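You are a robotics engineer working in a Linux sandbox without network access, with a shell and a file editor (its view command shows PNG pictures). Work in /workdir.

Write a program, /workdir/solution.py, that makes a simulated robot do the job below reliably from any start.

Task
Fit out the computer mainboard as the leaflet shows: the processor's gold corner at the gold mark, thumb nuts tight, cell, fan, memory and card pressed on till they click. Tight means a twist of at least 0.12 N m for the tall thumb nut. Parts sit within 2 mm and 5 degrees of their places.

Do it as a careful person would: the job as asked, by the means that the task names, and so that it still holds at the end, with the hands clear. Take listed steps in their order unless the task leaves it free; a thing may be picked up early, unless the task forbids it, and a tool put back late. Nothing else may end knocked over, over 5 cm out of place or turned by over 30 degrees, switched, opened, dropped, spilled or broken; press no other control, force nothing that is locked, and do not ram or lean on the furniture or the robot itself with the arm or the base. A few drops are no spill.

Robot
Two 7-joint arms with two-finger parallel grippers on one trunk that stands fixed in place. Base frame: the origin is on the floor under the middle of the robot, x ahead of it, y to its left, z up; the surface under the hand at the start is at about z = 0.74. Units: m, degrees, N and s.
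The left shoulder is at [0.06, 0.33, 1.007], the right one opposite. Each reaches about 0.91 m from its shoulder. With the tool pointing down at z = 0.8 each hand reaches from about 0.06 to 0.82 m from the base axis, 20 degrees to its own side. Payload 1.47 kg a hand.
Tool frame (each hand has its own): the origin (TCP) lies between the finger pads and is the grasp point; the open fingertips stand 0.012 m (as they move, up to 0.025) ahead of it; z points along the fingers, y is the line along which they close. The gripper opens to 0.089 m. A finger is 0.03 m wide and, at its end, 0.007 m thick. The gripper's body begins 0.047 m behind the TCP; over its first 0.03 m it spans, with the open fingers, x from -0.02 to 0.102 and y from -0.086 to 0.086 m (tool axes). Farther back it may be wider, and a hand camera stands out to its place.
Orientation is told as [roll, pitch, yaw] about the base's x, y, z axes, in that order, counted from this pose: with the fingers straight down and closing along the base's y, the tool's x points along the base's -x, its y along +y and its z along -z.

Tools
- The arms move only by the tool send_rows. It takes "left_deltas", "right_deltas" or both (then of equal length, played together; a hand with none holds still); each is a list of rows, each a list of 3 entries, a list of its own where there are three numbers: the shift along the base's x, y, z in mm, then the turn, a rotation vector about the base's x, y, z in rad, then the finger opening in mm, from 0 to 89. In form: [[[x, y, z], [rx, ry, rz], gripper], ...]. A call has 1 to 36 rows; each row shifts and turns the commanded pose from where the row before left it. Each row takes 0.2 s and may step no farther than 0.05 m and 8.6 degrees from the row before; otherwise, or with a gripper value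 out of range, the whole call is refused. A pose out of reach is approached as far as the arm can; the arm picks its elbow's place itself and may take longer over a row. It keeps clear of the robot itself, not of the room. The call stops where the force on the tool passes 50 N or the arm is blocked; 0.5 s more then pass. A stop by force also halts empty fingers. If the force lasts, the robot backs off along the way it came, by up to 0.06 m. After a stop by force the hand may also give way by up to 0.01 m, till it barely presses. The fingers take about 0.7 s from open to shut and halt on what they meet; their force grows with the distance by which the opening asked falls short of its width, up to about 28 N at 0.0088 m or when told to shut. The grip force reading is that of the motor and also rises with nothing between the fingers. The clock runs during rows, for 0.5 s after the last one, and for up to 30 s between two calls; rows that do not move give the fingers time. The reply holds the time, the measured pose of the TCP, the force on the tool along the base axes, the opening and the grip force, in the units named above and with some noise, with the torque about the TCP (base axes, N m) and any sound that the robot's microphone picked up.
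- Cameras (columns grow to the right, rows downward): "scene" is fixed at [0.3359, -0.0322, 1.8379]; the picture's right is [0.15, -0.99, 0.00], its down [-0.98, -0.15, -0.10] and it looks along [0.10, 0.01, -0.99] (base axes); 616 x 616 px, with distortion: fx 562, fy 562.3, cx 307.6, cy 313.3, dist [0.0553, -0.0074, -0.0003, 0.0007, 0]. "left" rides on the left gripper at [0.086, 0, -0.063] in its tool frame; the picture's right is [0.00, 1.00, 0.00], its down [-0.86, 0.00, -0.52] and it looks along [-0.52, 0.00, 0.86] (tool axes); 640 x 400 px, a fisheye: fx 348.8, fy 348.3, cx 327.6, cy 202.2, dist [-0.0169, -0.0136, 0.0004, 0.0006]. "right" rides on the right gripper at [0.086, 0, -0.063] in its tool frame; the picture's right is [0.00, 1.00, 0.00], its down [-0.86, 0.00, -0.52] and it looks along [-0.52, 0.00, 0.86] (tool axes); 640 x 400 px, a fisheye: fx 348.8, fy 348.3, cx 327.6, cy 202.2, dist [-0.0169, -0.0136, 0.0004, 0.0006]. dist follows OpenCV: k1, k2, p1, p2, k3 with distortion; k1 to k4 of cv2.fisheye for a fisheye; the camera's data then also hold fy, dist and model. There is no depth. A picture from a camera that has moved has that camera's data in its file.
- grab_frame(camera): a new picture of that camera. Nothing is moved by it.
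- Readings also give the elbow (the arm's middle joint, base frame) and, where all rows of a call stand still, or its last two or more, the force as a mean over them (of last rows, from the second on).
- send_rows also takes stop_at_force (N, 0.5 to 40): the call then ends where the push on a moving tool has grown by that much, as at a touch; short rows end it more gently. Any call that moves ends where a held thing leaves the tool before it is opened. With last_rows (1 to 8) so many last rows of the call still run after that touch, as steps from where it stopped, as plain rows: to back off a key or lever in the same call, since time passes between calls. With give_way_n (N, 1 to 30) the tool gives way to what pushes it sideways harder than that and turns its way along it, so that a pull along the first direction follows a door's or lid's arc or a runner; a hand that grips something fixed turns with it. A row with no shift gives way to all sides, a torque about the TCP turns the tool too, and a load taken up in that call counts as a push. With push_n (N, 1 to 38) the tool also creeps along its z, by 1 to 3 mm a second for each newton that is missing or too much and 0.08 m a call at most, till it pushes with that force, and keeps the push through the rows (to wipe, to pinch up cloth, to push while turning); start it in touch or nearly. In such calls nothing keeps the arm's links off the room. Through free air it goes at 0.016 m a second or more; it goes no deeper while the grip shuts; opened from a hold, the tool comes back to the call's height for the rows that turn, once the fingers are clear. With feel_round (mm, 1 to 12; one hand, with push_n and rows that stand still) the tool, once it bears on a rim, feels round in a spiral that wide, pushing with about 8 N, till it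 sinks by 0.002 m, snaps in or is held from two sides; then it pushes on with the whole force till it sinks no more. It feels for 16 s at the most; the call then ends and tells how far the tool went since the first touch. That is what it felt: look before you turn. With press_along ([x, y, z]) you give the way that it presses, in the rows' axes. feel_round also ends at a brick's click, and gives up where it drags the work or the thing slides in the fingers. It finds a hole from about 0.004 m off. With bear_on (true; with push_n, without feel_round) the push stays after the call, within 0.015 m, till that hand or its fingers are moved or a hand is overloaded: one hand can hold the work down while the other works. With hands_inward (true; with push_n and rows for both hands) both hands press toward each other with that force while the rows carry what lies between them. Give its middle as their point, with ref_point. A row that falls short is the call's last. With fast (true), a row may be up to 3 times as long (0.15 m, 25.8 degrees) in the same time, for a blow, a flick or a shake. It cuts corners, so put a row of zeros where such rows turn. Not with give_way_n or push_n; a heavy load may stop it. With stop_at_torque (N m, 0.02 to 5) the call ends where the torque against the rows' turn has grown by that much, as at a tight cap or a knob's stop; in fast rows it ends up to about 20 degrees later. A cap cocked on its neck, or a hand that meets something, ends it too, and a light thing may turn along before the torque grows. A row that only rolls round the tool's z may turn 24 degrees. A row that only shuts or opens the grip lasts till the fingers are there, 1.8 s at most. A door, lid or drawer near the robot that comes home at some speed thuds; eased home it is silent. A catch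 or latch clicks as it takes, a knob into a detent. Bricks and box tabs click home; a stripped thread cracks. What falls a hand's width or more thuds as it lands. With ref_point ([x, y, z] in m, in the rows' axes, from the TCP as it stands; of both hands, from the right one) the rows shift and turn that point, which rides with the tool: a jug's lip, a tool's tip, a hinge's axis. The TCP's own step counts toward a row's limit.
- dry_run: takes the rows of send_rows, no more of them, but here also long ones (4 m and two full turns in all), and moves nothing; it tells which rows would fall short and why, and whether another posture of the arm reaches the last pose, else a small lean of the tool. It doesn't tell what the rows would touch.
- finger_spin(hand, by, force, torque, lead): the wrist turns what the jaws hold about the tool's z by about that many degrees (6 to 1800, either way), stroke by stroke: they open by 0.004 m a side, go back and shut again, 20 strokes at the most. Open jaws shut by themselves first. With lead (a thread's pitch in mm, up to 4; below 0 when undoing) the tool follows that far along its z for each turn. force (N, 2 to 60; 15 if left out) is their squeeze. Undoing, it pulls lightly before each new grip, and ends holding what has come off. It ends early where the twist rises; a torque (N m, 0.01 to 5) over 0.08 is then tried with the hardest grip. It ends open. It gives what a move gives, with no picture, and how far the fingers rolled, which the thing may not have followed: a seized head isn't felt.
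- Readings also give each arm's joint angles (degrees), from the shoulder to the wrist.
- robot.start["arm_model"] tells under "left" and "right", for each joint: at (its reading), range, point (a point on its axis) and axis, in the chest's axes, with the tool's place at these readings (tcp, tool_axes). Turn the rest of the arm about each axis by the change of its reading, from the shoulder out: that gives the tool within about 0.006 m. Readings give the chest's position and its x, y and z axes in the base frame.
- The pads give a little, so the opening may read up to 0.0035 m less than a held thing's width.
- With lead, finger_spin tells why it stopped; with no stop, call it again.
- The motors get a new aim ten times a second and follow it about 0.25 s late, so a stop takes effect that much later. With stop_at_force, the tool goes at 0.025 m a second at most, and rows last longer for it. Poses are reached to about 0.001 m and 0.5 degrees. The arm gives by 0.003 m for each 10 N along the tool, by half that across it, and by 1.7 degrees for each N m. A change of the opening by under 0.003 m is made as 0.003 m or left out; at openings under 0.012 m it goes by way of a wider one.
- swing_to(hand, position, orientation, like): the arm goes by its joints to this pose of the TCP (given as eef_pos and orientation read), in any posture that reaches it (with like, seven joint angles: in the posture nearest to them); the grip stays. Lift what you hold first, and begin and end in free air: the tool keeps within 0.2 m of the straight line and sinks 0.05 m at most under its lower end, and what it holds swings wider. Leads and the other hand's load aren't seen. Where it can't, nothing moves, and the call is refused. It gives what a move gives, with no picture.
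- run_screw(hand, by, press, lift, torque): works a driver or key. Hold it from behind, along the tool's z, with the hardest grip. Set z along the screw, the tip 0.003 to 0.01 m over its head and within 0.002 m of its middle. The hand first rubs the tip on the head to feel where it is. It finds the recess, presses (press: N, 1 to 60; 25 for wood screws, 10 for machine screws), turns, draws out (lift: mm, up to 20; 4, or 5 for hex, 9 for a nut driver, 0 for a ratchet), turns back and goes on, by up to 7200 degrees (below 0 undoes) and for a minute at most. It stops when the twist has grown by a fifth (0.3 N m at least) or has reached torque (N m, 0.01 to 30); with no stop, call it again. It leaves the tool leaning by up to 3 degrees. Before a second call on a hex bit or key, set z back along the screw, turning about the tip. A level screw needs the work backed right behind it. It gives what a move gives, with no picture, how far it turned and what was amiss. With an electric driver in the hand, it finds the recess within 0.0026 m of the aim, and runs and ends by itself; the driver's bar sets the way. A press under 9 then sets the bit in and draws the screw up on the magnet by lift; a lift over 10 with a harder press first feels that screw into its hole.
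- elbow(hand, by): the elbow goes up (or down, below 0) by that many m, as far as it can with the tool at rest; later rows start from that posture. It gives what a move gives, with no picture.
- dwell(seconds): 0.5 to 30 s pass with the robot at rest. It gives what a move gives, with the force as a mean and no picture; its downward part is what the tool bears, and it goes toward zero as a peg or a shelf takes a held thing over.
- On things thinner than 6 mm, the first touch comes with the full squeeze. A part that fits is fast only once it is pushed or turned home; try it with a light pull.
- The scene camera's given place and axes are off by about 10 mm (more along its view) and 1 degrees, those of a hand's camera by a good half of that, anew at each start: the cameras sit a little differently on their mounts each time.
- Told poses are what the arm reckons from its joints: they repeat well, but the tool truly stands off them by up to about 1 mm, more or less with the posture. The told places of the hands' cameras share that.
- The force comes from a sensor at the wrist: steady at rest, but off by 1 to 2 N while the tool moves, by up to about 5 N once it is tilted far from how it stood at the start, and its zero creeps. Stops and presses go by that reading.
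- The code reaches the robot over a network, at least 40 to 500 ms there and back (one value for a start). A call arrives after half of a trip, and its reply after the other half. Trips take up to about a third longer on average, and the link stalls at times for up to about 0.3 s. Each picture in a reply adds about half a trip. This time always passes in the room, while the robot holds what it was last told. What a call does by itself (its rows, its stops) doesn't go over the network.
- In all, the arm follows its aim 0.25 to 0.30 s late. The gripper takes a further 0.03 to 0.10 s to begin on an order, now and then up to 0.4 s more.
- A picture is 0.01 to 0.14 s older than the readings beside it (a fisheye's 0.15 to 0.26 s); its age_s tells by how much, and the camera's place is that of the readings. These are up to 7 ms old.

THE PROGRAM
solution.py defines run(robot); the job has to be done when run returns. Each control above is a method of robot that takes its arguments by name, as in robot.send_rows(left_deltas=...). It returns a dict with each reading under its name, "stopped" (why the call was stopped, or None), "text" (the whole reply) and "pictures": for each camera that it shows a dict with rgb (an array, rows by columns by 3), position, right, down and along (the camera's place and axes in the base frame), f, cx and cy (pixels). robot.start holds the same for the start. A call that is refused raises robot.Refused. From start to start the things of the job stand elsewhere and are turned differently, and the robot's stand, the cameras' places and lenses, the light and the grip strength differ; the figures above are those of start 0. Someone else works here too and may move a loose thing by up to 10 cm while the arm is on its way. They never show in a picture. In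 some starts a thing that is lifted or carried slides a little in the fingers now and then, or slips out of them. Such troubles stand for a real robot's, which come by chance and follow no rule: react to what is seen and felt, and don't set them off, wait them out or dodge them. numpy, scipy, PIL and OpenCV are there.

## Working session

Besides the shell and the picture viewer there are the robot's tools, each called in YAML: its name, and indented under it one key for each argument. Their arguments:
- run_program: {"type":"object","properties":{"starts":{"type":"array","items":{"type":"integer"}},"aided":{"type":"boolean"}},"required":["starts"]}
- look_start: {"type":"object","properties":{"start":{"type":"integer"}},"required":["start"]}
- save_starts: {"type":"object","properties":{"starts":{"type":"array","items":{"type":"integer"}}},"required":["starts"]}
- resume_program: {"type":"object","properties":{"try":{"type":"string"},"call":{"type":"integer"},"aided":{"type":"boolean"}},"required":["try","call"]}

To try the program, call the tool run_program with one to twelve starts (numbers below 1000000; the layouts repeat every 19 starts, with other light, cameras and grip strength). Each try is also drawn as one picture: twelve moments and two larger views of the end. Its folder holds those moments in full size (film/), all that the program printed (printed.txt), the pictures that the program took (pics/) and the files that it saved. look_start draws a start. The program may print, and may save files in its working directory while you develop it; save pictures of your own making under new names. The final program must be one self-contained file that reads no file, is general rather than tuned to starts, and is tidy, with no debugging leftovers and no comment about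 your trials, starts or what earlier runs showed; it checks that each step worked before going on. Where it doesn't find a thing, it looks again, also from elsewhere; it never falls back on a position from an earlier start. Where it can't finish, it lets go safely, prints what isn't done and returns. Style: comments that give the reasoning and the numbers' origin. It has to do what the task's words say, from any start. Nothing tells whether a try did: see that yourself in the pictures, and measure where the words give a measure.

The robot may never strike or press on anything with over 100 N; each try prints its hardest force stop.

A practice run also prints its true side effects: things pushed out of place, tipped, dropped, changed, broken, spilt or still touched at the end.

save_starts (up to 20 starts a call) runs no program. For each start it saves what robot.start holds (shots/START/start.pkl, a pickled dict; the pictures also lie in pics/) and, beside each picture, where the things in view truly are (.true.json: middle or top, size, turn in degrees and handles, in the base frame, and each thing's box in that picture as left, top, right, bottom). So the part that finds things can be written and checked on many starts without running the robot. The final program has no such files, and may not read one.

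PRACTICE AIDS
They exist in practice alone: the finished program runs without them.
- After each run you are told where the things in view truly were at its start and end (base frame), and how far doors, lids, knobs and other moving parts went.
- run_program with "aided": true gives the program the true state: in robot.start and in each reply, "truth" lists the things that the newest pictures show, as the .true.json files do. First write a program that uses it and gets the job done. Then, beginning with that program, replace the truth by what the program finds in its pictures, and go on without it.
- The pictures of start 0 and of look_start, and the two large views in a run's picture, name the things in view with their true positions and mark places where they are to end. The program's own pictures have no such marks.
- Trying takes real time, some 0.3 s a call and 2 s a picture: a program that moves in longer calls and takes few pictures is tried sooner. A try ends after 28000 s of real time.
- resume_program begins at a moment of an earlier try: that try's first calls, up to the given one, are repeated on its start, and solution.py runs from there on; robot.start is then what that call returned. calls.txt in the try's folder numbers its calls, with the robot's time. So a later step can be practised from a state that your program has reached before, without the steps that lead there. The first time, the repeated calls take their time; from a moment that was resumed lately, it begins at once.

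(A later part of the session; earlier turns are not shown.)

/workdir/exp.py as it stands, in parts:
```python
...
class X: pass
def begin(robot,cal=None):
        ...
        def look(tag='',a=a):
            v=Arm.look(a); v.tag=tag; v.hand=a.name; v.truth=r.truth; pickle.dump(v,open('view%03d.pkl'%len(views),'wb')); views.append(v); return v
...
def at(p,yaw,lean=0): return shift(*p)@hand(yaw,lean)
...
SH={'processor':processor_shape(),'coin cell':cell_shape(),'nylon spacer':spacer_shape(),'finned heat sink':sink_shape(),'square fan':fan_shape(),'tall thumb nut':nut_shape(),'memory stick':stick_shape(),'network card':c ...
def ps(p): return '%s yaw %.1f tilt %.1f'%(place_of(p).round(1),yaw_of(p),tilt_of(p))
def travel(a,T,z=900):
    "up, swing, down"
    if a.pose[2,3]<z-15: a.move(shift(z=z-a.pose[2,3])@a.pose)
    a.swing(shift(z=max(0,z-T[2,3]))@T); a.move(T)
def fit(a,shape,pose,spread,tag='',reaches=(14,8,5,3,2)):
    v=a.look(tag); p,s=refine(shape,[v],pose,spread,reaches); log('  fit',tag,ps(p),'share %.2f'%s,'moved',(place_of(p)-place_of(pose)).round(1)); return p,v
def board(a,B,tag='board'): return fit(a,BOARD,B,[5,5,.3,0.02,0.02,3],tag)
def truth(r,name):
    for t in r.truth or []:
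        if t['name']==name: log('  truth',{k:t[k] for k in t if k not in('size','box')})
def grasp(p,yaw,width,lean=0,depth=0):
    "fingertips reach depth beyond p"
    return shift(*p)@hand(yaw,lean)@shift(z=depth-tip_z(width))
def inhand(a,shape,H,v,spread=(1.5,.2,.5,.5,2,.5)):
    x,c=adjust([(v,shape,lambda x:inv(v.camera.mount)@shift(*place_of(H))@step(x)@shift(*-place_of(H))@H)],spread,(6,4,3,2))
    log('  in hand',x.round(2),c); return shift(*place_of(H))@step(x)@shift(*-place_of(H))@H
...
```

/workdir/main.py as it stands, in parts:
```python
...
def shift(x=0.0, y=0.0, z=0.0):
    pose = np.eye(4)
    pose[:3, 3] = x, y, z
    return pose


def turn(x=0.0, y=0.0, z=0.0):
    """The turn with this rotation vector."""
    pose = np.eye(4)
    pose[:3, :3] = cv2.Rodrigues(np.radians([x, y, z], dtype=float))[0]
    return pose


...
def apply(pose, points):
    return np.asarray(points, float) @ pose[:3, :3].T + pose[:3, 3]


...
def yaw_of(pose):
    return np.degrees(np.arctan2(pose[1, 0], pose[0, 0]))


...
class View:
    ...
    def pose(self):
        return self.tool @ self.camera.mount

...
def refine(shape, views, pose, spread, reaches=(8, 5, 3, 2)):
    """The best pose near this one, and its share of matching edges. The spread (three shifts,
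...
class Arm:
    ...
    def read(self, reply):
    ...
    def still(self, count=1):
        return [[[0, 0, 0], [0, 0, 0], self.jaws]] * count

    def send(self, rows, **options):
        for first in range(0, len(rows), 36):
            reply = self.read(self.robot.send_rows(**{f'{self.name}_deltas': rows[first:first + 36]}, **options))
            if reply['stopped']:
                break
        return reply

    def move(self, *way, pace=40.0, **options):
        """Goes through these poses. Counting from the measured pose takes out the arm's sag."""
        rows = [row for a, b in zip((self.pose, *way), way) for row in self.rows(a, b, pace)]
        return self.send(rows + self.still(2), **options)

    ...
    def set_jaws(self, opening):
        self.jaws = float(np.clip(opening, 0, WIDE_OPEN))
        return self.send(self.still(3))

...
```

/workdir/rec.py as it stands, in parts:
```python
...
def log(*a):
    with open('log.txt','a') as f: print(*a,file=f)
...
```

```bash
cd /workdir; cat runs/011_start0/log.txt | cut -c1-300 | grep -v '^left_\|^chest'
```

```text
#1 t=417 R send_ 3 rows [0 0 0] 0deg g26.0  -> [624.8, 1.7, 833.7] [0.3, -0.4, -149.9] F [0.6, 0.0, -0.4] T [0.0, 0.09, 0.0] o26.4 0.1 q [31, 45, 0, 74, 0, 62, 0]  (2.1s)
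[[-175.  175.]
 [-116.  118.]
 [-175.  175.]
 [  -3.  181.]
 [-175.  175.]
 [ -95.  178.]
 [-175.  175.]]
#2 t=422 R send_ 16 rows [0. 0. 3.] 108deg g26.0  -> [625.0, 1.4, 836.6] [0.3, 0.2, -41.4] F [0.1, -0.3, -0.6] T [0.05, 0.02, 0.0] o26.4 0.0 q [16, 46, 21, 75, -16, 62, -100]  (2.8s)
#3 t=423 R send_ 1 rows [0 0 0] 0deg g8.0  -> [624.7, 1.0, 836.6] [0.1, 0.2, -41.5] F [-1.8, -1.6, 0.1] T [-0.06, 0.07, 0.0] o18.0 22.0 q [16, 46, 21, 75, -16, 62, -100]  (2.7s)
#4 t=426 R send_ 10 rows [ 0.   0.  -0.5] 216deg g8.0 {'stop_at_torque': 0.1} -> [624.1, 2.2, 836.1] [0.4, 0.3, 102.3] F [-3.0, -0.7, 0.3] T [0.02, 0.02, 0.01] o18.0 21.7 q [42, 46, -18, 74, 14, 63, 101]  (8.1s)
#5 t=429 R send_ 11 rows [0. 0. 0.] 216deg g26.0  -> [625.2, 1.4, 835.6] [0.2, 0.1, -41.6] F [0.4, -0.2, -0.5] T [0.02, 0.06, 0.0] o25.5 0.0 q [16, 46, 21, 75, -17, 62, -99]  (4.5s)
#6 pic right
{'name': 'tall thumb nut', 'centre': [0.625, 0.001, 0.797], 'size': [0.018, 0.018, 0.045], 'yaw': -79.0, 'tilt': 0, 'foot_top_z': [0.775, 0.82]}
#7 t=431 R send_ 3 rows [-0.4  0.3  0.6] 0deg g26.0  -> [625.2, 1.6, 835.6] [0.2, 0.1, -41.7] F [0.4, 0.0, -0.6] T [0.01, 0.07, 0.0] o25.5 0.2 q [16, 46, 21, 75, -17, 62, -99]  (1.9s)
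#8 t=433 R send_ 1 rows [0 0 0] 0deg g8.0  -> [624.8, 1.1, 835.6] [0.0, 0.1, -41.7] F [-1.7, -1.9, -0.3] T [-0.02, 0.1, 0.0] o17.7 24.8 q [16, 46, 21, 74, -17, 62, -99]  (3.6s)
#9 t=436 R send_ 10 rows [ 0.   0.  -0.5] 216deg g8.0 {'stop_at_torque': 0.1} -> [624.4, 1.9, 835.2] [0.2, 0.1, 102.5] F [-3.1, -1.4, 0.0] T [-0.05, 0.09, 0.0] o17.7 24.1 q [43, 46, -19, 74, 16, 63, 100]  (10.2s)
#10 t=439 R send_ 11 rows [0. 0. 0.] 216deg g26.0  -> [624.9, 1.5, 835.4] [0.2, 0.3, -41.5] F [0.5, 0.3, -0.4] T [-0.05, 0.09, -0.01] o26.4 0.1 q [16, 46, 22, 75, -17, 62, -99]  (4.1s)
#11 t=441 R send_ 1 rows [0 0 0] 0deg g8.0  -> [624.2, 1.5, 835.8] [-0.2, -0.1, -41.6] F [-1.4, -0.6, 0.6] T [-0.1, 0.12, -0.01] o17.7 21.0 q [16, 46, 22, 74, -18, 63, -99]  (2.1s)
#12 t=444 R send_ 10 rows [ 0.   0.  -0.5] 216deg g8.0 {'stop_at_torque': 0.1} -> [624.3, 1.4, 835.3] [-0.1, 0.1, 102.1] F [-3.2, -2.2, 2.8] T [-0.02, 0.02, 0.01] o17.7 20.8 q [43, 46, -19, 75, 15, 62, 100]  (12.3s)
#13 t=448 R send_ 11 rows [0. 0. 0.] 216deg g26.0  -> [624.8, 1.6, 834.5] [0.0, -0.1, -41.4] F [0.5, 0.1, -0.5] T [-0.01, 0.08, -0.01] o26.4 0.0 q [16, 46, 22, 74, -18, 62, -99]  (6.4s)
#14 t=449 R send_ 1 rows [0 0 0] 0deg g8.0  -> [624.4, 1.3, 834.2] [-0.1, -0.1, -41.4] F [-0.6, -1.3, -0.1] T [-0.05, 0.18, -0.01] o17.7 26.4 q [16, 46, 22, 74, -18, 63, -99]  (2.2s)
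#15 t=452 R send_ 10 rows [ 0.   0.  -0.5] 216deg g8.0 {'stop_at_torque': 0.1} -> [624.6, 1.5, 833.6] [0.1, 0.1, 102.2] F [-1.6, -2.0, -0.2] T [-0.07, 0.18, -0.01] o17.7 26.0 q [43, 46, -19, 74, 15, 62, 100]  (8.6s)
#16 t=456 R send_ 11 rows [0. 0. 0.] 216deg g26.0  -> [624.7, 2.0, 833.4] [0.0, 0.0, -41.3] F [0.4, -0.1, -0.8] T [0.02, 0.07, -0.02] o26.4 0.3 q [16, 46, 22, 74, -18, 62, -99]  (4.9s)
#17 pic right
{'name': 'tall thumb nut', 'centre': [0.625, 0.001, 0.796], 'size': [0.018, 0.018, 0.045], 'yaw': -7.0, 'tilt': 0, 'foot_top_z': [0.773, 0.818]}
#18 t=458 R send_ 3 rows [ 0.1 -0.3  1.4] 0deg g26.0  -> [624.9, 2.1, 834.2] [0.1, 0.0, -41.9] F [0.0, 0.1, -0.6] T [-0.01, 0.01, -0.01] o26.4 0.1 q [16, 46, 22, 74, -18, 62, -98]  (1.6s)
#19 t=459 R send_ 1 rows [0 0 0] 0deg g8.0  -> [624.5, 1.6, 834.6] [-0.1, 0.1, -41.9] F [-2.4, -1.0, -0.2] T [-0.07, 0.09, -0.02] o18.0 27.2 q [16, 46, 22, 74, -18, 63, -98]  (2.2s)
#20 t=462 R send_ 10 rows [ 0.   0.  -0.5] 216deg g8.0 {'stop_at_torque': 0.1} -> [624.5, 1.2, 834.3] [-0.1, 0.1, 102.0] F [-2.3, -1.2, -0.4] T [-0.04, 0.05, 0.01] o18.0 26.8 q [43, 46, -19, 75, 15, 62, 101]  (12.4s)
#21 t=465 R send_ 11 rows [0. 0. 0.] 216deg g26.0  -> [624.9, 1.8, 834.4] [0.0, -0.1, -41.8] F [0.7, -0.1, -0.9] T [0.01, 0.11, -0.01] o26.4 0.1 q [16, 46, 22, 74, -18, 62, -98]  (4.6s)
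#22 t=467 R send_ 1 rows [0 0 0] 0deg g8.0  -> [624.5, 1.4, 834.2] [-0.1, -0.1, -41.9] F [-1.2, -1.2, -0.3] T [-0.07, 0.11, -0.01] o18.0 26.5 q [16, 46, 22, 74, -18, 63, -98]  (2.6s)
#23 t=470 R send_ 10 rows [ 0.   0.  -0.5] 216deg g8.0 {'stop_at_torque': 0.1} -> [624.3, 1.8, 833.6] [0.1, 0.2, 102.0] F [-3.0, -1.8, 0.8] T [-0.03, 0.1, 0.0] o18.0 26.1 q [43, 46, -19, 74, 15, 62, 101]  (12.0s)
#24 t=474 R send_ 11 rows [0. 0. 0.] 216deg g26.0  -> [624.7, 1.7, 832.7] [0.0, -0.1, -41.6] F [0.4, -0.1, -0.7] T [0.01, 0.08, -0.01] o25.5 0.1 q [15, 47, 22, 74, -18, 62, -98]  (6.6s)
#25 t=475 R send_ 1 rows [0 0 0] 0deg g8.0  -> [624.5, 1.3, 832.8] [-0.1, 0.0, -41.7] F [-1.2, -1.8, -0.1] T [0.0, 0.15, 0.0] o18.0 25.6 q [16, 47, 22, 74, -18, 63, -98]  (3.1s)
#26 t=478 R send_ 10 rows [ 0.   0.  -0.5] 216deg g8.0 {'stop_at_torque': 0.1} -> [624.3, 1.7, 832.2] [0.2, 0.1, 101.9] F [-2.6, -2.1, -0.7] T [0.07, 0.09, -0.01] o17.7 25.4 q [43, 46, -19, 74, 15, 62, 101]  (9.5s)
#27 t=482 R send_ 11 rows [0. 0. 0.] 216deg g26.0  -> [624.8, 1.6, 832.5] [-0.3, 0.2, -41.8] F [0.1, 0.0, -0.7] T [0.01, 0.02, -0.01] o26.4 0.0 q [16, 47, 22, 74, -18, 63, -98]  (5.4s)
#28 pic right
{'name': 'tall thumb nut', 'centre': [0.625, 0.001, 0.794], 'size': [0.018, 0.018, 0.045], 'yaw': 65.0, 'tilt': 0, 'foot_top_z': [0.772, 0.817]}
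#29 t=484 R send_ 3 rows [0.  0.1 0.8] 0deg g26.0  -> [624.6, 1.6, 832.4] [0.1, -0.1, -41.5] F [0.7, 0.1, -0.8] T [-0.01, 0.12, -0.01] o26.4 0.1 q [16, 46, 22, 75, -18, 62, -98]  (1.7s)
#30 t=485 R send_ 1 rows [0 0 0] 0deg g8.0  -> [624.4, 1.3, 832.4] [0.0, -0.1, -41.5] F [-0.9, -1.0, -0.5] T [-0.02, 0.1, -0.01] o17.7 25.2 q [16, 46, 22, 75, -18, 62, -98]  (2.4s)
#31 t=488 R send_ 10 rows [ 0.   0.  -0.5] 216deg g8.0 {'stop_at_torque': 0.1} -> [624.4, 1.5, 831.9] [0.4, -0.3, 102.2] F [0.4, -1.2, -0.5] T [0.02, 0.11, -0.02] o17.7 25.4 q [41, 46, -16, 74, 14, 62, 101]  (10.2s)
#32 t=492 R send_ 11 rows [0. 0. 0.] 216deg g26.0  -> [625.3, 1.3, 831.6] [0.3, -0.1, -41.3] F [0.5, -0.5, -0.5] T [0.07, 0.08, 0.0] o26.4 0.1 q [15, 46, 22, 75, -18, 62, -99]  (5.1s)
#33 t=493 R send_ 1 rows [0 0 0] 0deg g8.0  -> [624.5, 0.9, 832.0] [0.1, -0.1, -41.4] F [-1.6, -2.6, 0.3] T [0.0, 0.13, 0.01] o17.7 21.0 q [16, 46, 22, 75, -18, 62, -99]  (3.2s)
#34 t=496 R send_ 10 rows [ 0.   0.  -0.5] 216deg g8.0 {'stop_at_torque': 0.1} -> [624.5, 1.5, 831.3] [0.4, -0.2, 102.3] F [0.1, -1.4, -0.9] T [-0.01, 0.07, 0.01] o17.7 21.0 q [41, 46, -16, 74, 14, 62, 101]  (10.2s)
#35 t=499 R send_ 11 rows [0. 0. 0.] 216deg g26.0  -> [625.0, 1.5, 831.3] [0.1, 0.0, -41.6] F [0.5, -0.2, -1.0] T [0.02, 0.09, -0.01] o26.4 0.0 q [16, 47, 22, 75, -18, 62, -98]  (3.4s)
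#36 t=500 R send_ 1 rows [0 0 0] 0deg g8.0  -> [624.6, 1.1, 831.4] [0.0, 0.0, -41.7] F [-1.5, -1.6, -0.1] T [-0.02, 0.09, -0.01] o18.0 25.9 q [16, 47, 22, 75, -18, 62, -98]  (2.3s)
#37 t=503 R send_ 10 rows [ 0.   0.  -0.5] 216deg g8.0 {'stop_at_torque': 0.1} -> [624.6, 1.7, 830.6] [0.5, 0.0, 102.2] F [-2.9, -2.8, -0.3] T [0.04, 0.03, 0.03] o18.0 26.1 q [42, 46, -17, 74, 14, 62, 101]  (9.5s)
#38 t=507 R send_ 11 rows [0. 0. 0.] 216deg g26.0  -> [624.9, 2.0, 829.7] [0.1, -0.2, -41.4] F [0.4, 0.0, -0.7] T [0.0, 0.07, -0.01] o26.4 0.1 q [16, 47, 22, 75, -18, 62, -98]  (3.4s)
#39 pic right
{'name': 'tall thumb nut', 'centre': [0.625, 0.001, 0.793], 'size': [0.018, 0.018, 0.045], 'yaw': 139.0, 'tilt': 0, 'foot_top_z': [0.77, 0.815]}
#40 t=509 R send_ 3 rows [-0.1 -0.3  2.2] 0deg g26.0  -> [624.7, 1.7, 832.0] [0.3, 0.2, -41.5] F [0.4, 0.1, -0.8] T [-0.03, 0.07, -0.01] o26.4 0.1 q [15, 46, 23, 75, -18, 62, -99]  (1.5s)
#41 t=510 R send_ 1 rows [0 0 0] 0deg g8.0  -> [624.6, 1.2, 832.3] [0.3, 0.2, -41.5] F [-0.6, -0.9, -0.5] T [-0.01, 0.08, -0.01] o18.0 26.3 q [15, 46, 23, 75, -18, 62, -99]  (1.6s)
#42 t=512 R send_ 10 rows [ 0.   0.  -0.5] 216deg g8.0 {'stop_at_torque': 0.1} -> [624.5, 1.2, 832.2] [0.2, 0.2, -57.4] F [0.2, 0.0, -0.4] T [-0.03, 0.09, -0.01] o17.7 25.9 q [17, 46, 20, 75, -16, 61, -84] ['stopped in row 3 (right hand): the torque grew by the amount asked'] (2.5s)
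clock: 511.6
right_eef_pos: [0.6245, 0.0012, 0.8322]
right_orientation: [0.2, 0.2, -57.4]
right_ft_force: [0.2, 0.0, -0.4]
right_wrist_torque: [-0.03, 0.09, -0.01]
right_opening: 0.0177
right_finger_force: 25.9
right_joint angles: [16.9, 45.8, 19.9, 75.3, -15.9, 61.4, -83.9]
right_elbow: [0.289, -0.242, 1.176]
right joints allow a turn about the tool's z of: [290.0, -100.0]
stopped in row 3 (right hand): the torque grew by the amount asked; the commanded pose is now the measured one
#43 t=514 R dwell  {'seconds': 1} -> [624.5, 1.2, 832.3] [0.2, 0.2, -57.4] F [0.5, 0.0, -0.5] T [-0.01, 0.09, -0.01] o17.7 26.3 q [17, 46, 20, 75, -16, 61, -84]  (3.7s)
#44 pic right
{'name': 'tall thumb nut', 'centre': [0.625, 0.001, 0.793], 'size': [0.018, 0.018, 0.045], 'yaw': 133.0, 'tilt': 0, 'foot_top_z': [0.77, 0.815]}
```

```bash
cd /workdir; tail -3 runs/011_start0/calls.txt; cat > solution.py <<'EOF'
import sys; sys.path.insert(0,'/workdir')
from exp import *
def run(robot):
    r,L,R,V=begin(robot,'/workdir/cal0.pkl')
    B=shift(629.2,20.9,756.8)@turn(z=-88.2)
    R.jaws=8
    B,v=board(R,B)
    for k in range(12):
        rep=R.send([[[0,0,0],[0,0,np.radians(-2)],8]]+R.still(2))
        if k%3==2: R.look(); log([t for t in r.truth if 'nut' in t['name']][0])
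    B,v=board(R,B)
    R.set_jaws(26); R.move(R.pose@turn(z=-30)); R.set_jaws(8)
    rep=R.send([[[0,0,0],[0,0,np.radians(-3)],8]]*12,stop_at_torque=0.2); log(rep['text'])
    R.look(); log([t for t in r.truth if 'nut' in t['name']][0])
    R.set_jaws(26)
    rep=R.read(r.finger_spin(hand='right',by=90,force=15,torque=0.2,lead=0.8)); log(rep['text'])
    B,v=board(R,B); log([t for t in r.truth if 'nut' in t['name']][0])
EOF
```

```text
269 511.6 s send_rows
270 513.6 s dwell
271 514.1 s grab_frame
```

resume_program:
  try: "011_start0"
  call: 270
  aided: true

```text
start 0: the program ran to its end; ended at 558 s after 26 calls; force stops 0; side effects: none; picture: runs/012_start0/film.png
truly, at the start (base frame, m): computer mainboard middle [0.629, 0.021, 0.761], turned -88.0 degrees; processor middle [0.56, 0.205, 0.753], turned -90.0 degrees; finned heat sink middle [0.524, -0.182, 0.759], turned 176.0 degrees; nylon spacer middle [0.718, 0.228, 0.75], turned -31.0 degrees; nylon spacer middle [0.618, 0.328, 0.75], turned 126.0 degrees; nylon spacer middle [0.388, 0.355, 0.746], turned 30.0 degrees; nylon spacer middle [0.423, 0.043, 0.746], turned 33.0 degrees; coin cell middle [0.56, 0.29, 0.753], turned -90.0 degrees; tall thumb nut middle [0.711, 0.417, 0.747], turned -5.0 degrees; tall thumb nut middle [0.666, 0.306, 0.752], turned -138.0 degrees; tall thumb nut middle [0.664, 0.257, 0.752], turned -75.0 degrees; tall thumb nut middle [0.77, 0.211, 0.747], turned -8.0 degrees; square fan middle [0.394, -0.282, 0.747], turned 132.0 degrees; memory stick middle [0.679, -0.189, 0.761], turned -83.0 degrees; memory stick middle [0.684, -0.231, 0.761], turned -83.0 degrees; network card middle [0.636, -0.314, 0.752], turned -105.0 degrees
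truly, at the end (base frame, m): computer mainboard middle [0.63, 0.021, 0.761], turned -88.0 degrees; processor middle [0.661, 0.04, 0.762], turned -88.0 degrees; finned heat sink middle [0.661, 0.04, 0.783], turned 92.0 degrees; nylon spacer middle [0.697, 0.079, 0.762], turned 106.0 degrees; nylon spacer middle [0.624, 0.001, 0.762], turned 22.0 degrees; nylon spacer middle [0.622, 0.076, 0.762], turned 30.0 degrees; coin cell middle [0.586, 0.077, 0.759], turned -88.0 degrees; tall thumb nut middle [0.625, 0.001, 0.793], turned 107.0 degrees; tall thumb nut middle [0.664, 0.308, 0.751], turned 157.0 degrees; tall thumb nut middle [0.666, 0.257, 0.751], turned -10.0 degrees; tall thumb nut middle [0.77, 0.211, 0.747], turned -8.0 degrees; square fan middle [0.394, -0.282, 0.747], turned 132.0 degrees; memory stick middle [0.679, -0.189, 0.761], turned -83.0 degrees; memory stick middle [0.684, -0.231, 0.761], turned -83.0 degrees; network card middle [0.636, -0.314, 0.752], turned -105.0 degrees; mainboard leaflet middle [0.895, 0.027, 0.873], turned -90.0 degrees
```

```bash
cd /workdir; cat runs/012_start0/log.txt | cut -c1-300 | grep -v '^left_\|^chest\|^right_'
```

```text
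#1 pic right
  fit board [629.2  20.8 756.8] yaw -88.1 tilt 0.0 share 0.63 moved [-0.  -0.1 -0. ]
#2 t=516 R send_ 3 rows [0 0 0] 2deg g8.0  -> [624.5, 0.8, 832.0] [0.2, 0.2, -59.0] F [0.2, -0.1, -0.9] T [-0.01, 0.05, 0.03] o17.7 25.6 q [17, 46, 20, 75, -16, 61, -82]  (5.6s)
#3 t=517 R send_ 3 rows [0 0 0] 2deg g8.0  -> [624.5, 0.8, 832.0] [0.2, 0.2, -61.0] F [0.3, 0.0, -0.9] T [0.01, 0.06, 0.03] o17.7 25.4 q [17, 46, 19, 75, -15, 61, -81]  (4.8s)
#4 t=519 R send_ 3 rows [0 0 0] 2deg g8.0  -> [624.5, 0.8, 832.0] [0.2, 0.2, -63.1] F [0.6, 0.0, -0.5] T [0.0, 0.12, 0.04] o17.7 26.2 q [18, 46, 19, 75, -15, 61, -79]  (3.8s)
#5 pic right
{'name': 'tall thumb nut', 'centre': [0.625, 0.001, 0.793], 'size': [0.018, 0.018, 0.045], 'yaw': 129.0, 'tilt': 0, 'foot_top_z': [0.77, 0.815]}
#6 t=521 R send_ 3 rows [0 0 0] 2deg g8.0  -> [624.5, 0.8, 832.0] [0.2, 0.2, -65.2] F [0.2, 0.0, -0.3] T [0.01, 0.06, 0.04] o17.7 25.9 q [18, 46, 18, 75, -15, 61, -77]  (4.2s)
#7 t=523 R send_ 3 rows [0 0 0] 2deg g8.0  -> [624.4, 0.9, 832.0] [0.2, 0.2, -67.0] F [0.6, 0.1, -0.9] T [-0.03, 0.09, 0.04] o17.7 26.2 q [18, 46, 18, 75, -14, 61, -75]  (3.1s)
#8 t=524 R send_ 3 rows [0 0 0] 2deg g8.0  -> [624.4, 0.9, 832.0] [0.2, 0.2, -69.0] F [0.6, 0.1, -1.1] T [-0.02, 0.09, 0.04] o17.7 25.5 q [18, 45, 18, 75, -14, 61, -73]  (3.7s)
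#9 pic right
{'name': 'tall thumb nut', 'centre': [0.625, 0.001, 0.793], 'size': [0.018, 0.018, 0.045], 'yaw': 124.0, 'tilt': 0, 'foot_top_z': [0.77, 0.815]}
#10 t=527 R send_ 3 rows [0 0 0] 2deg g8.0  -> [624.4, 1.0, 832.0] [0.2, 0.2, -71.1] F [0.5, 0.0, -0.7] T [0.01, 0.1, 0.05] o17.7 25.9 q [18, 45, 17, 75, -14, 61, -71]  (3.5s)
#11 t=528 R send_ 3 rows [0 0 0] 2deg g8.0  -> [624.4, 0.9, 832.0] [0.2, 0.2, -73.0] F [0.6, -0.1, -0.8] T [0.05, 0.11, 0.05] o17.1 26.4 q [19, 45, 17, 75, -14, 61, -70]  (3.1s)
#12 t=530 R send_ 3 rows [0 0 0] 2deg g8.0  -> [624.4, 0.9, 832.0] [0.2, 0.2, -74.9] F [0.4, 0.2, -1.0] T [-0.02, 0.07, 0.05] o17.1 25.5 q [19, 45, 17, 75, -13, 61, -68]  (3.6s)
#13 pic right
{'name': 'tall thumb nut', 'centre': [0.625, 0.001, 0.793], 'size': [0.018, 0.018, 0.045], 'yaw': 120.0, 'tilt': 0, 'foot_top_z': [0.77, 0.815]}
#14 t=532 R send_ 3 rows [0 0 0] 2deg g8.0  -> [624.3, 1.0, 832.0] [0.1, 0.2, -77.0] F [0.5, 0.4, -0.6] T [-0.06, 0.09, 0.08] o17.1 25.6 q [19, 45, 16, 75, -13, 61, -66]  (5.1s)
#15 t=534 R send_ 3 rows [0 0 0] 2deg g8.0  -> [624.3, 1.1, 832.0] [0.1, 0.2, -79.0] F [0.4, -0.1, -0.5] T [0.03, 0.06, 0.07] o17.7 25.6 q [20, 45, 16, 75, -13, 61, -64]  (3.8s)
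#16 t=535 R send_ 3 rows [0 0 0] 2deg g8.0  -> [624.3, 1.1, 832.0] [0.1, 0.2, -81.0] F [0.6, 0.3, -0.3] T [-0.03, 0.08, 0.08] o17.7 25.7 q [20, 45, 16, 75, -12, 61, -62]  (3.7s)
#17 pic right
{'name': 'tall thumb nut', 'centre': [0.625, 0.001, 0.793], 'size': [0.018, 0.018, 0.045], 'yaw': 116.0, 'tilt': 0, 'foot_top_z': [0.77, 0.815]}
#18 pic right
  fit board [629.2  20.7 756.7] yaw -88.1 tilt 0.0 share 0.62 moved [ 0.  -0.1 -0.1]
#19 t=538 R send_ 3 rows [0 0 0] 0deg g26.0  -> [624.3, 1.1, 832.0] [0.1, 0.2, -81.0] F [0.5, 0.1, -0.6] T [-0.02, 0.07, 0.0] o26.4 0.1 q [20, 45, 16, 75, -12, 61, -62]  (3.7s)
#20 t=540 R send_ 6 rows [0. 0. 0.] 30deg g26.0  -> [624.4, 1.0, 832.1] [0.5, 0.1, -51.3] F [0.6, -0.5, -0.8] T [0.07, 0.11, 0.0] o26.4 0.0 q [16, 46, 21, 76, -17, 61, -89]  (2.2s)
#21 t=542 R send_ 3 rows [0 0 0] 0deg g8.0  -> [624.4, 0.9, 832.1] [0.5, 0.1, -51.4] F [-0.1, -0.4, -1.0] T [0.02, 0.07, -0.02] o17.7 21.4 q [16, 46, 21, 76, -17, 61, -89]  (3.8s)
#22 t=544 R send_ 12 rows [0 0 0] 36deg g8.0 {'stop_at_torque': 0.2} -> [624.5, 0.8, 832.1] [0.4, 0.0, -55.0] F [0.3, -0.1, -0.6] T [0.0, 0.09, -0.08] o17.7 21.3 q [16, 46, 20, 76, -16, 61, -86] ['stopped in row 3 (right hand): the torque grew by the amount asked'] (4.0s)
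clock: 543.6
right joints allow a turn about the tool's z of: [290.0, -100.0]
stopped in row 3 (right hand): the torque grew by the amount asked; the commanded pose is now the measured one
#23 pic right
{'name': 'tall thumb nut', 'centre': [0.625, 0.001, 0.793], 'size': [0.018, 0.018, 0.045], 'yaw': 113.0, 'tilt': 0, 'foot_top_z': [0.77, 0.815]}
#24 t=546 R send_ 3 rows [0 0 0] 0deg g26.0  -> [624.5, 0.8, 832.1] [0.4, 0.0, -55.0] F [0.4, -0.2, -0.6] T [0.02, 0.07, 0.0] o26.4 0.1 q [16, 46, 20, 76, -16, 61, -86]  (3.8s)
#25 t=558 R finge  {'by': 90, 'force': 15, 'torque': 0.2, 'lead': 0.8} -> [624.5, 0.7, 832.2] [0.4, 0.1, -61.3] F [0.2, -0.1, -0.7] T [0.01, 0.03, -0.01] o26.4 0.0 q [17, 46, 19, 76, -16, 61, -80] ['fingers rolled: 1.0', 'strokes: 2', 'stopped: the twist at the wrist rose to the torque asked for'] (
clock: 557.6
fingers rolled: 1.0
strokes: 2
stopped: the twist at the wrist rose to the torque asked for
#26 pic right
  fit board [629.2  20.7 756.7] yaw -88.1 tilt 0.0 share 0.63 moved [0.1 0.  0. ]
{'name': 'tall thumb nut', 'centre': [0.625, 0.001, 0.793], 'size': [0.018, 0.018, 0.045], 'yaw': 107.0, 'tilt': 0, 'foot_top_z': [0.77, 0.815]}
```

```bash
cd /workdir; tail -2 runs/012_start0/calls.txt; cat > solution.py <<'EOF'
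import sys; sys.path.insert(0,'/workdir')
from exp import *
def press(a,goalf,steps=10,dz=1.5,limit=36):
    for k in range(steps):
        rep=a.send([[[0,0,-dz],[0,0,0],a.jaws]]+a.still(2))
        log('   at',goalf())
        if 'heard' in rep['text'] or a.force[2]>limit: break
def run(robot):
    r,L,R,V=begin(robot,'/workdir/cal0.pkl')
    B=shift(629.2,20.8,756.8)@turn(z=-88.1)
    S=SH['square fan']; R.jaws=72
    P=shift(394,-282,740.4)@turn(z=132); travel(R,grasp(apply(P,[0,0,70]),42,56))
    R.look(); t=[t for t in r.truth if t['name']=='square fan'][0]; P=shift(t['centre'][0]*1000,t['centre'][1]*1000,740.4)@turn(z=t['yaw'])
    R.move(grasp(apply(P,[0,0,40]),yaw_of(P)-90,56))
    P,v=fit(R,S,P,[3,3,.3,0,0,3],'fan'); G=grasp(apply(P,[0,0,3]),yaw_of(P)-90,56)
    R.move(G); R.set_jaws(44); H=inv(R.pose)@P; H[1,3]=0
    R.move(shift(z=110)@R.pose); goal=shift(*SOCKET,41)@turn(z=180)
    travel(R,shift(z=25)@B@goal@inv(H),880)
    B,v=board(R,B); H=inhand(R,S,H,v)
    T=B@goal@inv(H); R.move(shift(z=8)@T); log('  fan at',ps(inv(B)@R.pose@H)); R.look('over'); R.move(shift(z=-1)@T,pace=1,stop_at_force=5); log('  fan at',ps(inv(B)@R.pose@H))
    press(R,lambda:ps(inv(B)@R.pose@H))
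    R.set_jaws(68); R.move(shift(z=50)@R.pose); B,v=board(R,B); p,s=refine(S,[v],B@goal,[1,1,1,1,1,2]); log('  fan is',ps(inv(B)@p),s); truth(r,'square fan')
    S=SH['memory stick']
    for c,x in zip(((679,-189),(684,-231)),MEMORY_SLOTS):
        R.jaws=22; P=shift(*c,744.3)@turn(z=-83); travel(R,grasp(apply(P,[0,0,60]),7,7))
        P,v=fit(R,S,P,[3,3,1,3,3,3],'stick'); truth(r,'memory stick')
        G=P@grasp([0,0,25],90,7); R.move(shift(z=15)@G,G); R.set_jaws(0); H=inv(R.pose)@P; H[1,3]=0
        R.move(shift(z=25)@R.pose,pace=5); v=R.look('held'); H=inhand(R,S,H,v); R.move(shift(z=70)@R.pose)
        goal=shift(x,22.6,1); travel(R,shift(z=25)@B@goal@inv(H),880)
        B,v=board(R,B); H=inhand(R,S,H,v)
        T=B@goal@inv(H); R.move(shift(z=12)@T); log('  stick at',ps(inv(B)@R.pose@H)); R.look('over'); R.move(shift(z=-1)@T,pace=1,stop_at_force=5); log('  stick at',ps(inv(B)@R.pose@H))
        press(R,lambda:ps(inv(B)@R.pose@H))
        R.set_jaws(13); R.move(shift(z=50)@R.pose); B,v=board(R,B); p,s=refine(S,[v],B@goal,[1,1,1,1,1,2]); log('  stick is',ps(inv(B)@p),s); truth(r,'memory stick')
    R.jaws=34; travel(R,at([620,-314,850],0)); R.look('card'); truth(r,'network card')
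EOF
```

```text
295 557.6 s finger_spin
296 558.0 s grab_frame
```

resume_program:
  try: "012_start0"
  call: 295
  aided: true

```text
start 0: the program ran to its end; ended at 699 s after 87 calls; force stops 0; side effects: none; picture: runs/013_start0/film.png
truly, at the start (base frame, m): computer mainboard middle [0.629, 0.021, 0.761], turned -88.0 degrees; processor middle [0.56, 0.205, 0.753], turned -90.0 degrees; finned heat sink middle [0.524, -0.182, 0.759], turned 176.0 degrees; nylon spacer middle [0.718, 0.228, 0.75], turned -31.0 degrees; nylon spacer middle [0.618, 0.328, 0.75], turned 126.0 degrees; nylon spacer middle [0.388, 0.355, 0.746], turned 30.0 degrees; nylon spacer middle [0.423, 0.043, 0.746], turned 33.0 degrees; coin cell middle [0.56, 0.29, 0.753], turned -90.0 degrees; tall thumb nut middle [0.711, 0.417, 0.747], turned -5.0 degrees; tall thumb nut middle [0.666, 0.306, 0.752], turned -138.0 degrees; tall thumb nut middle [0.664, 0.257, 0.752], turned -75.0 degrees; tall thumb nut middle [0.77, 0.211, 0.747], turned -8.0 degrees; square fan middle [0.394, -0.282, 0.747], turned 132.0 degrees; memory stick middle [0.679, -0.189, 0.761], turned -83.0 degrees; memory stick middle [0.684, -0.231, 0.761], turned -83.0 degrees; network card middle [0.636, -0.314, 0.752], turned -105.0 degrees
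truly, at the end (base frame, m): computer mainboard middle [0.63, 0.021, 0.761], turned -88.0 degrees; processor middle [0.661, 0.04, 0.762], turned -88.0 degrees; finned heat sink middle [0.661, 0.04, 0.783], turned 92.0 degrees; nylon spacer middle [0.698, 0.079, 0.762], turned 107.0 degrees; nylon spacer middle [0.625, 0.001, 0.762], turned 22.0 degrees; nylon spacer middle [0.622, 0.076, 0.762], turned 30.0 degrees; coin cell middle [0.586, 0.078, 0.759], turned -87.0 degrees; tall thumb nut middle [0.625, 0.001, 0.793], turned 107.0 degrees; tall thumb nut middle [0.664, 0.308, 0.751], turned 157.0 degrees; tall thumb nut middle [0.666, 0.257, 0.751], turned -10.0 degrees; tall thumb nut middle [0.77, 0.211, 0.747], turned -8.0 degrees; square fan middle [0.661, 0.04, 0.806], turned 92.0 degrees; memory stick middle [0.654, -0.021, 0.766], turned -95.0 degrees; memory stick middle [0.654, -0.05, 0.778], turned -88.0 degrees; network card middle [0.636, -0.315, 0.752], turned -105.0 degrees; card rest middle [0.688, -0.263, 0.746], turned -83.0 degrees
```

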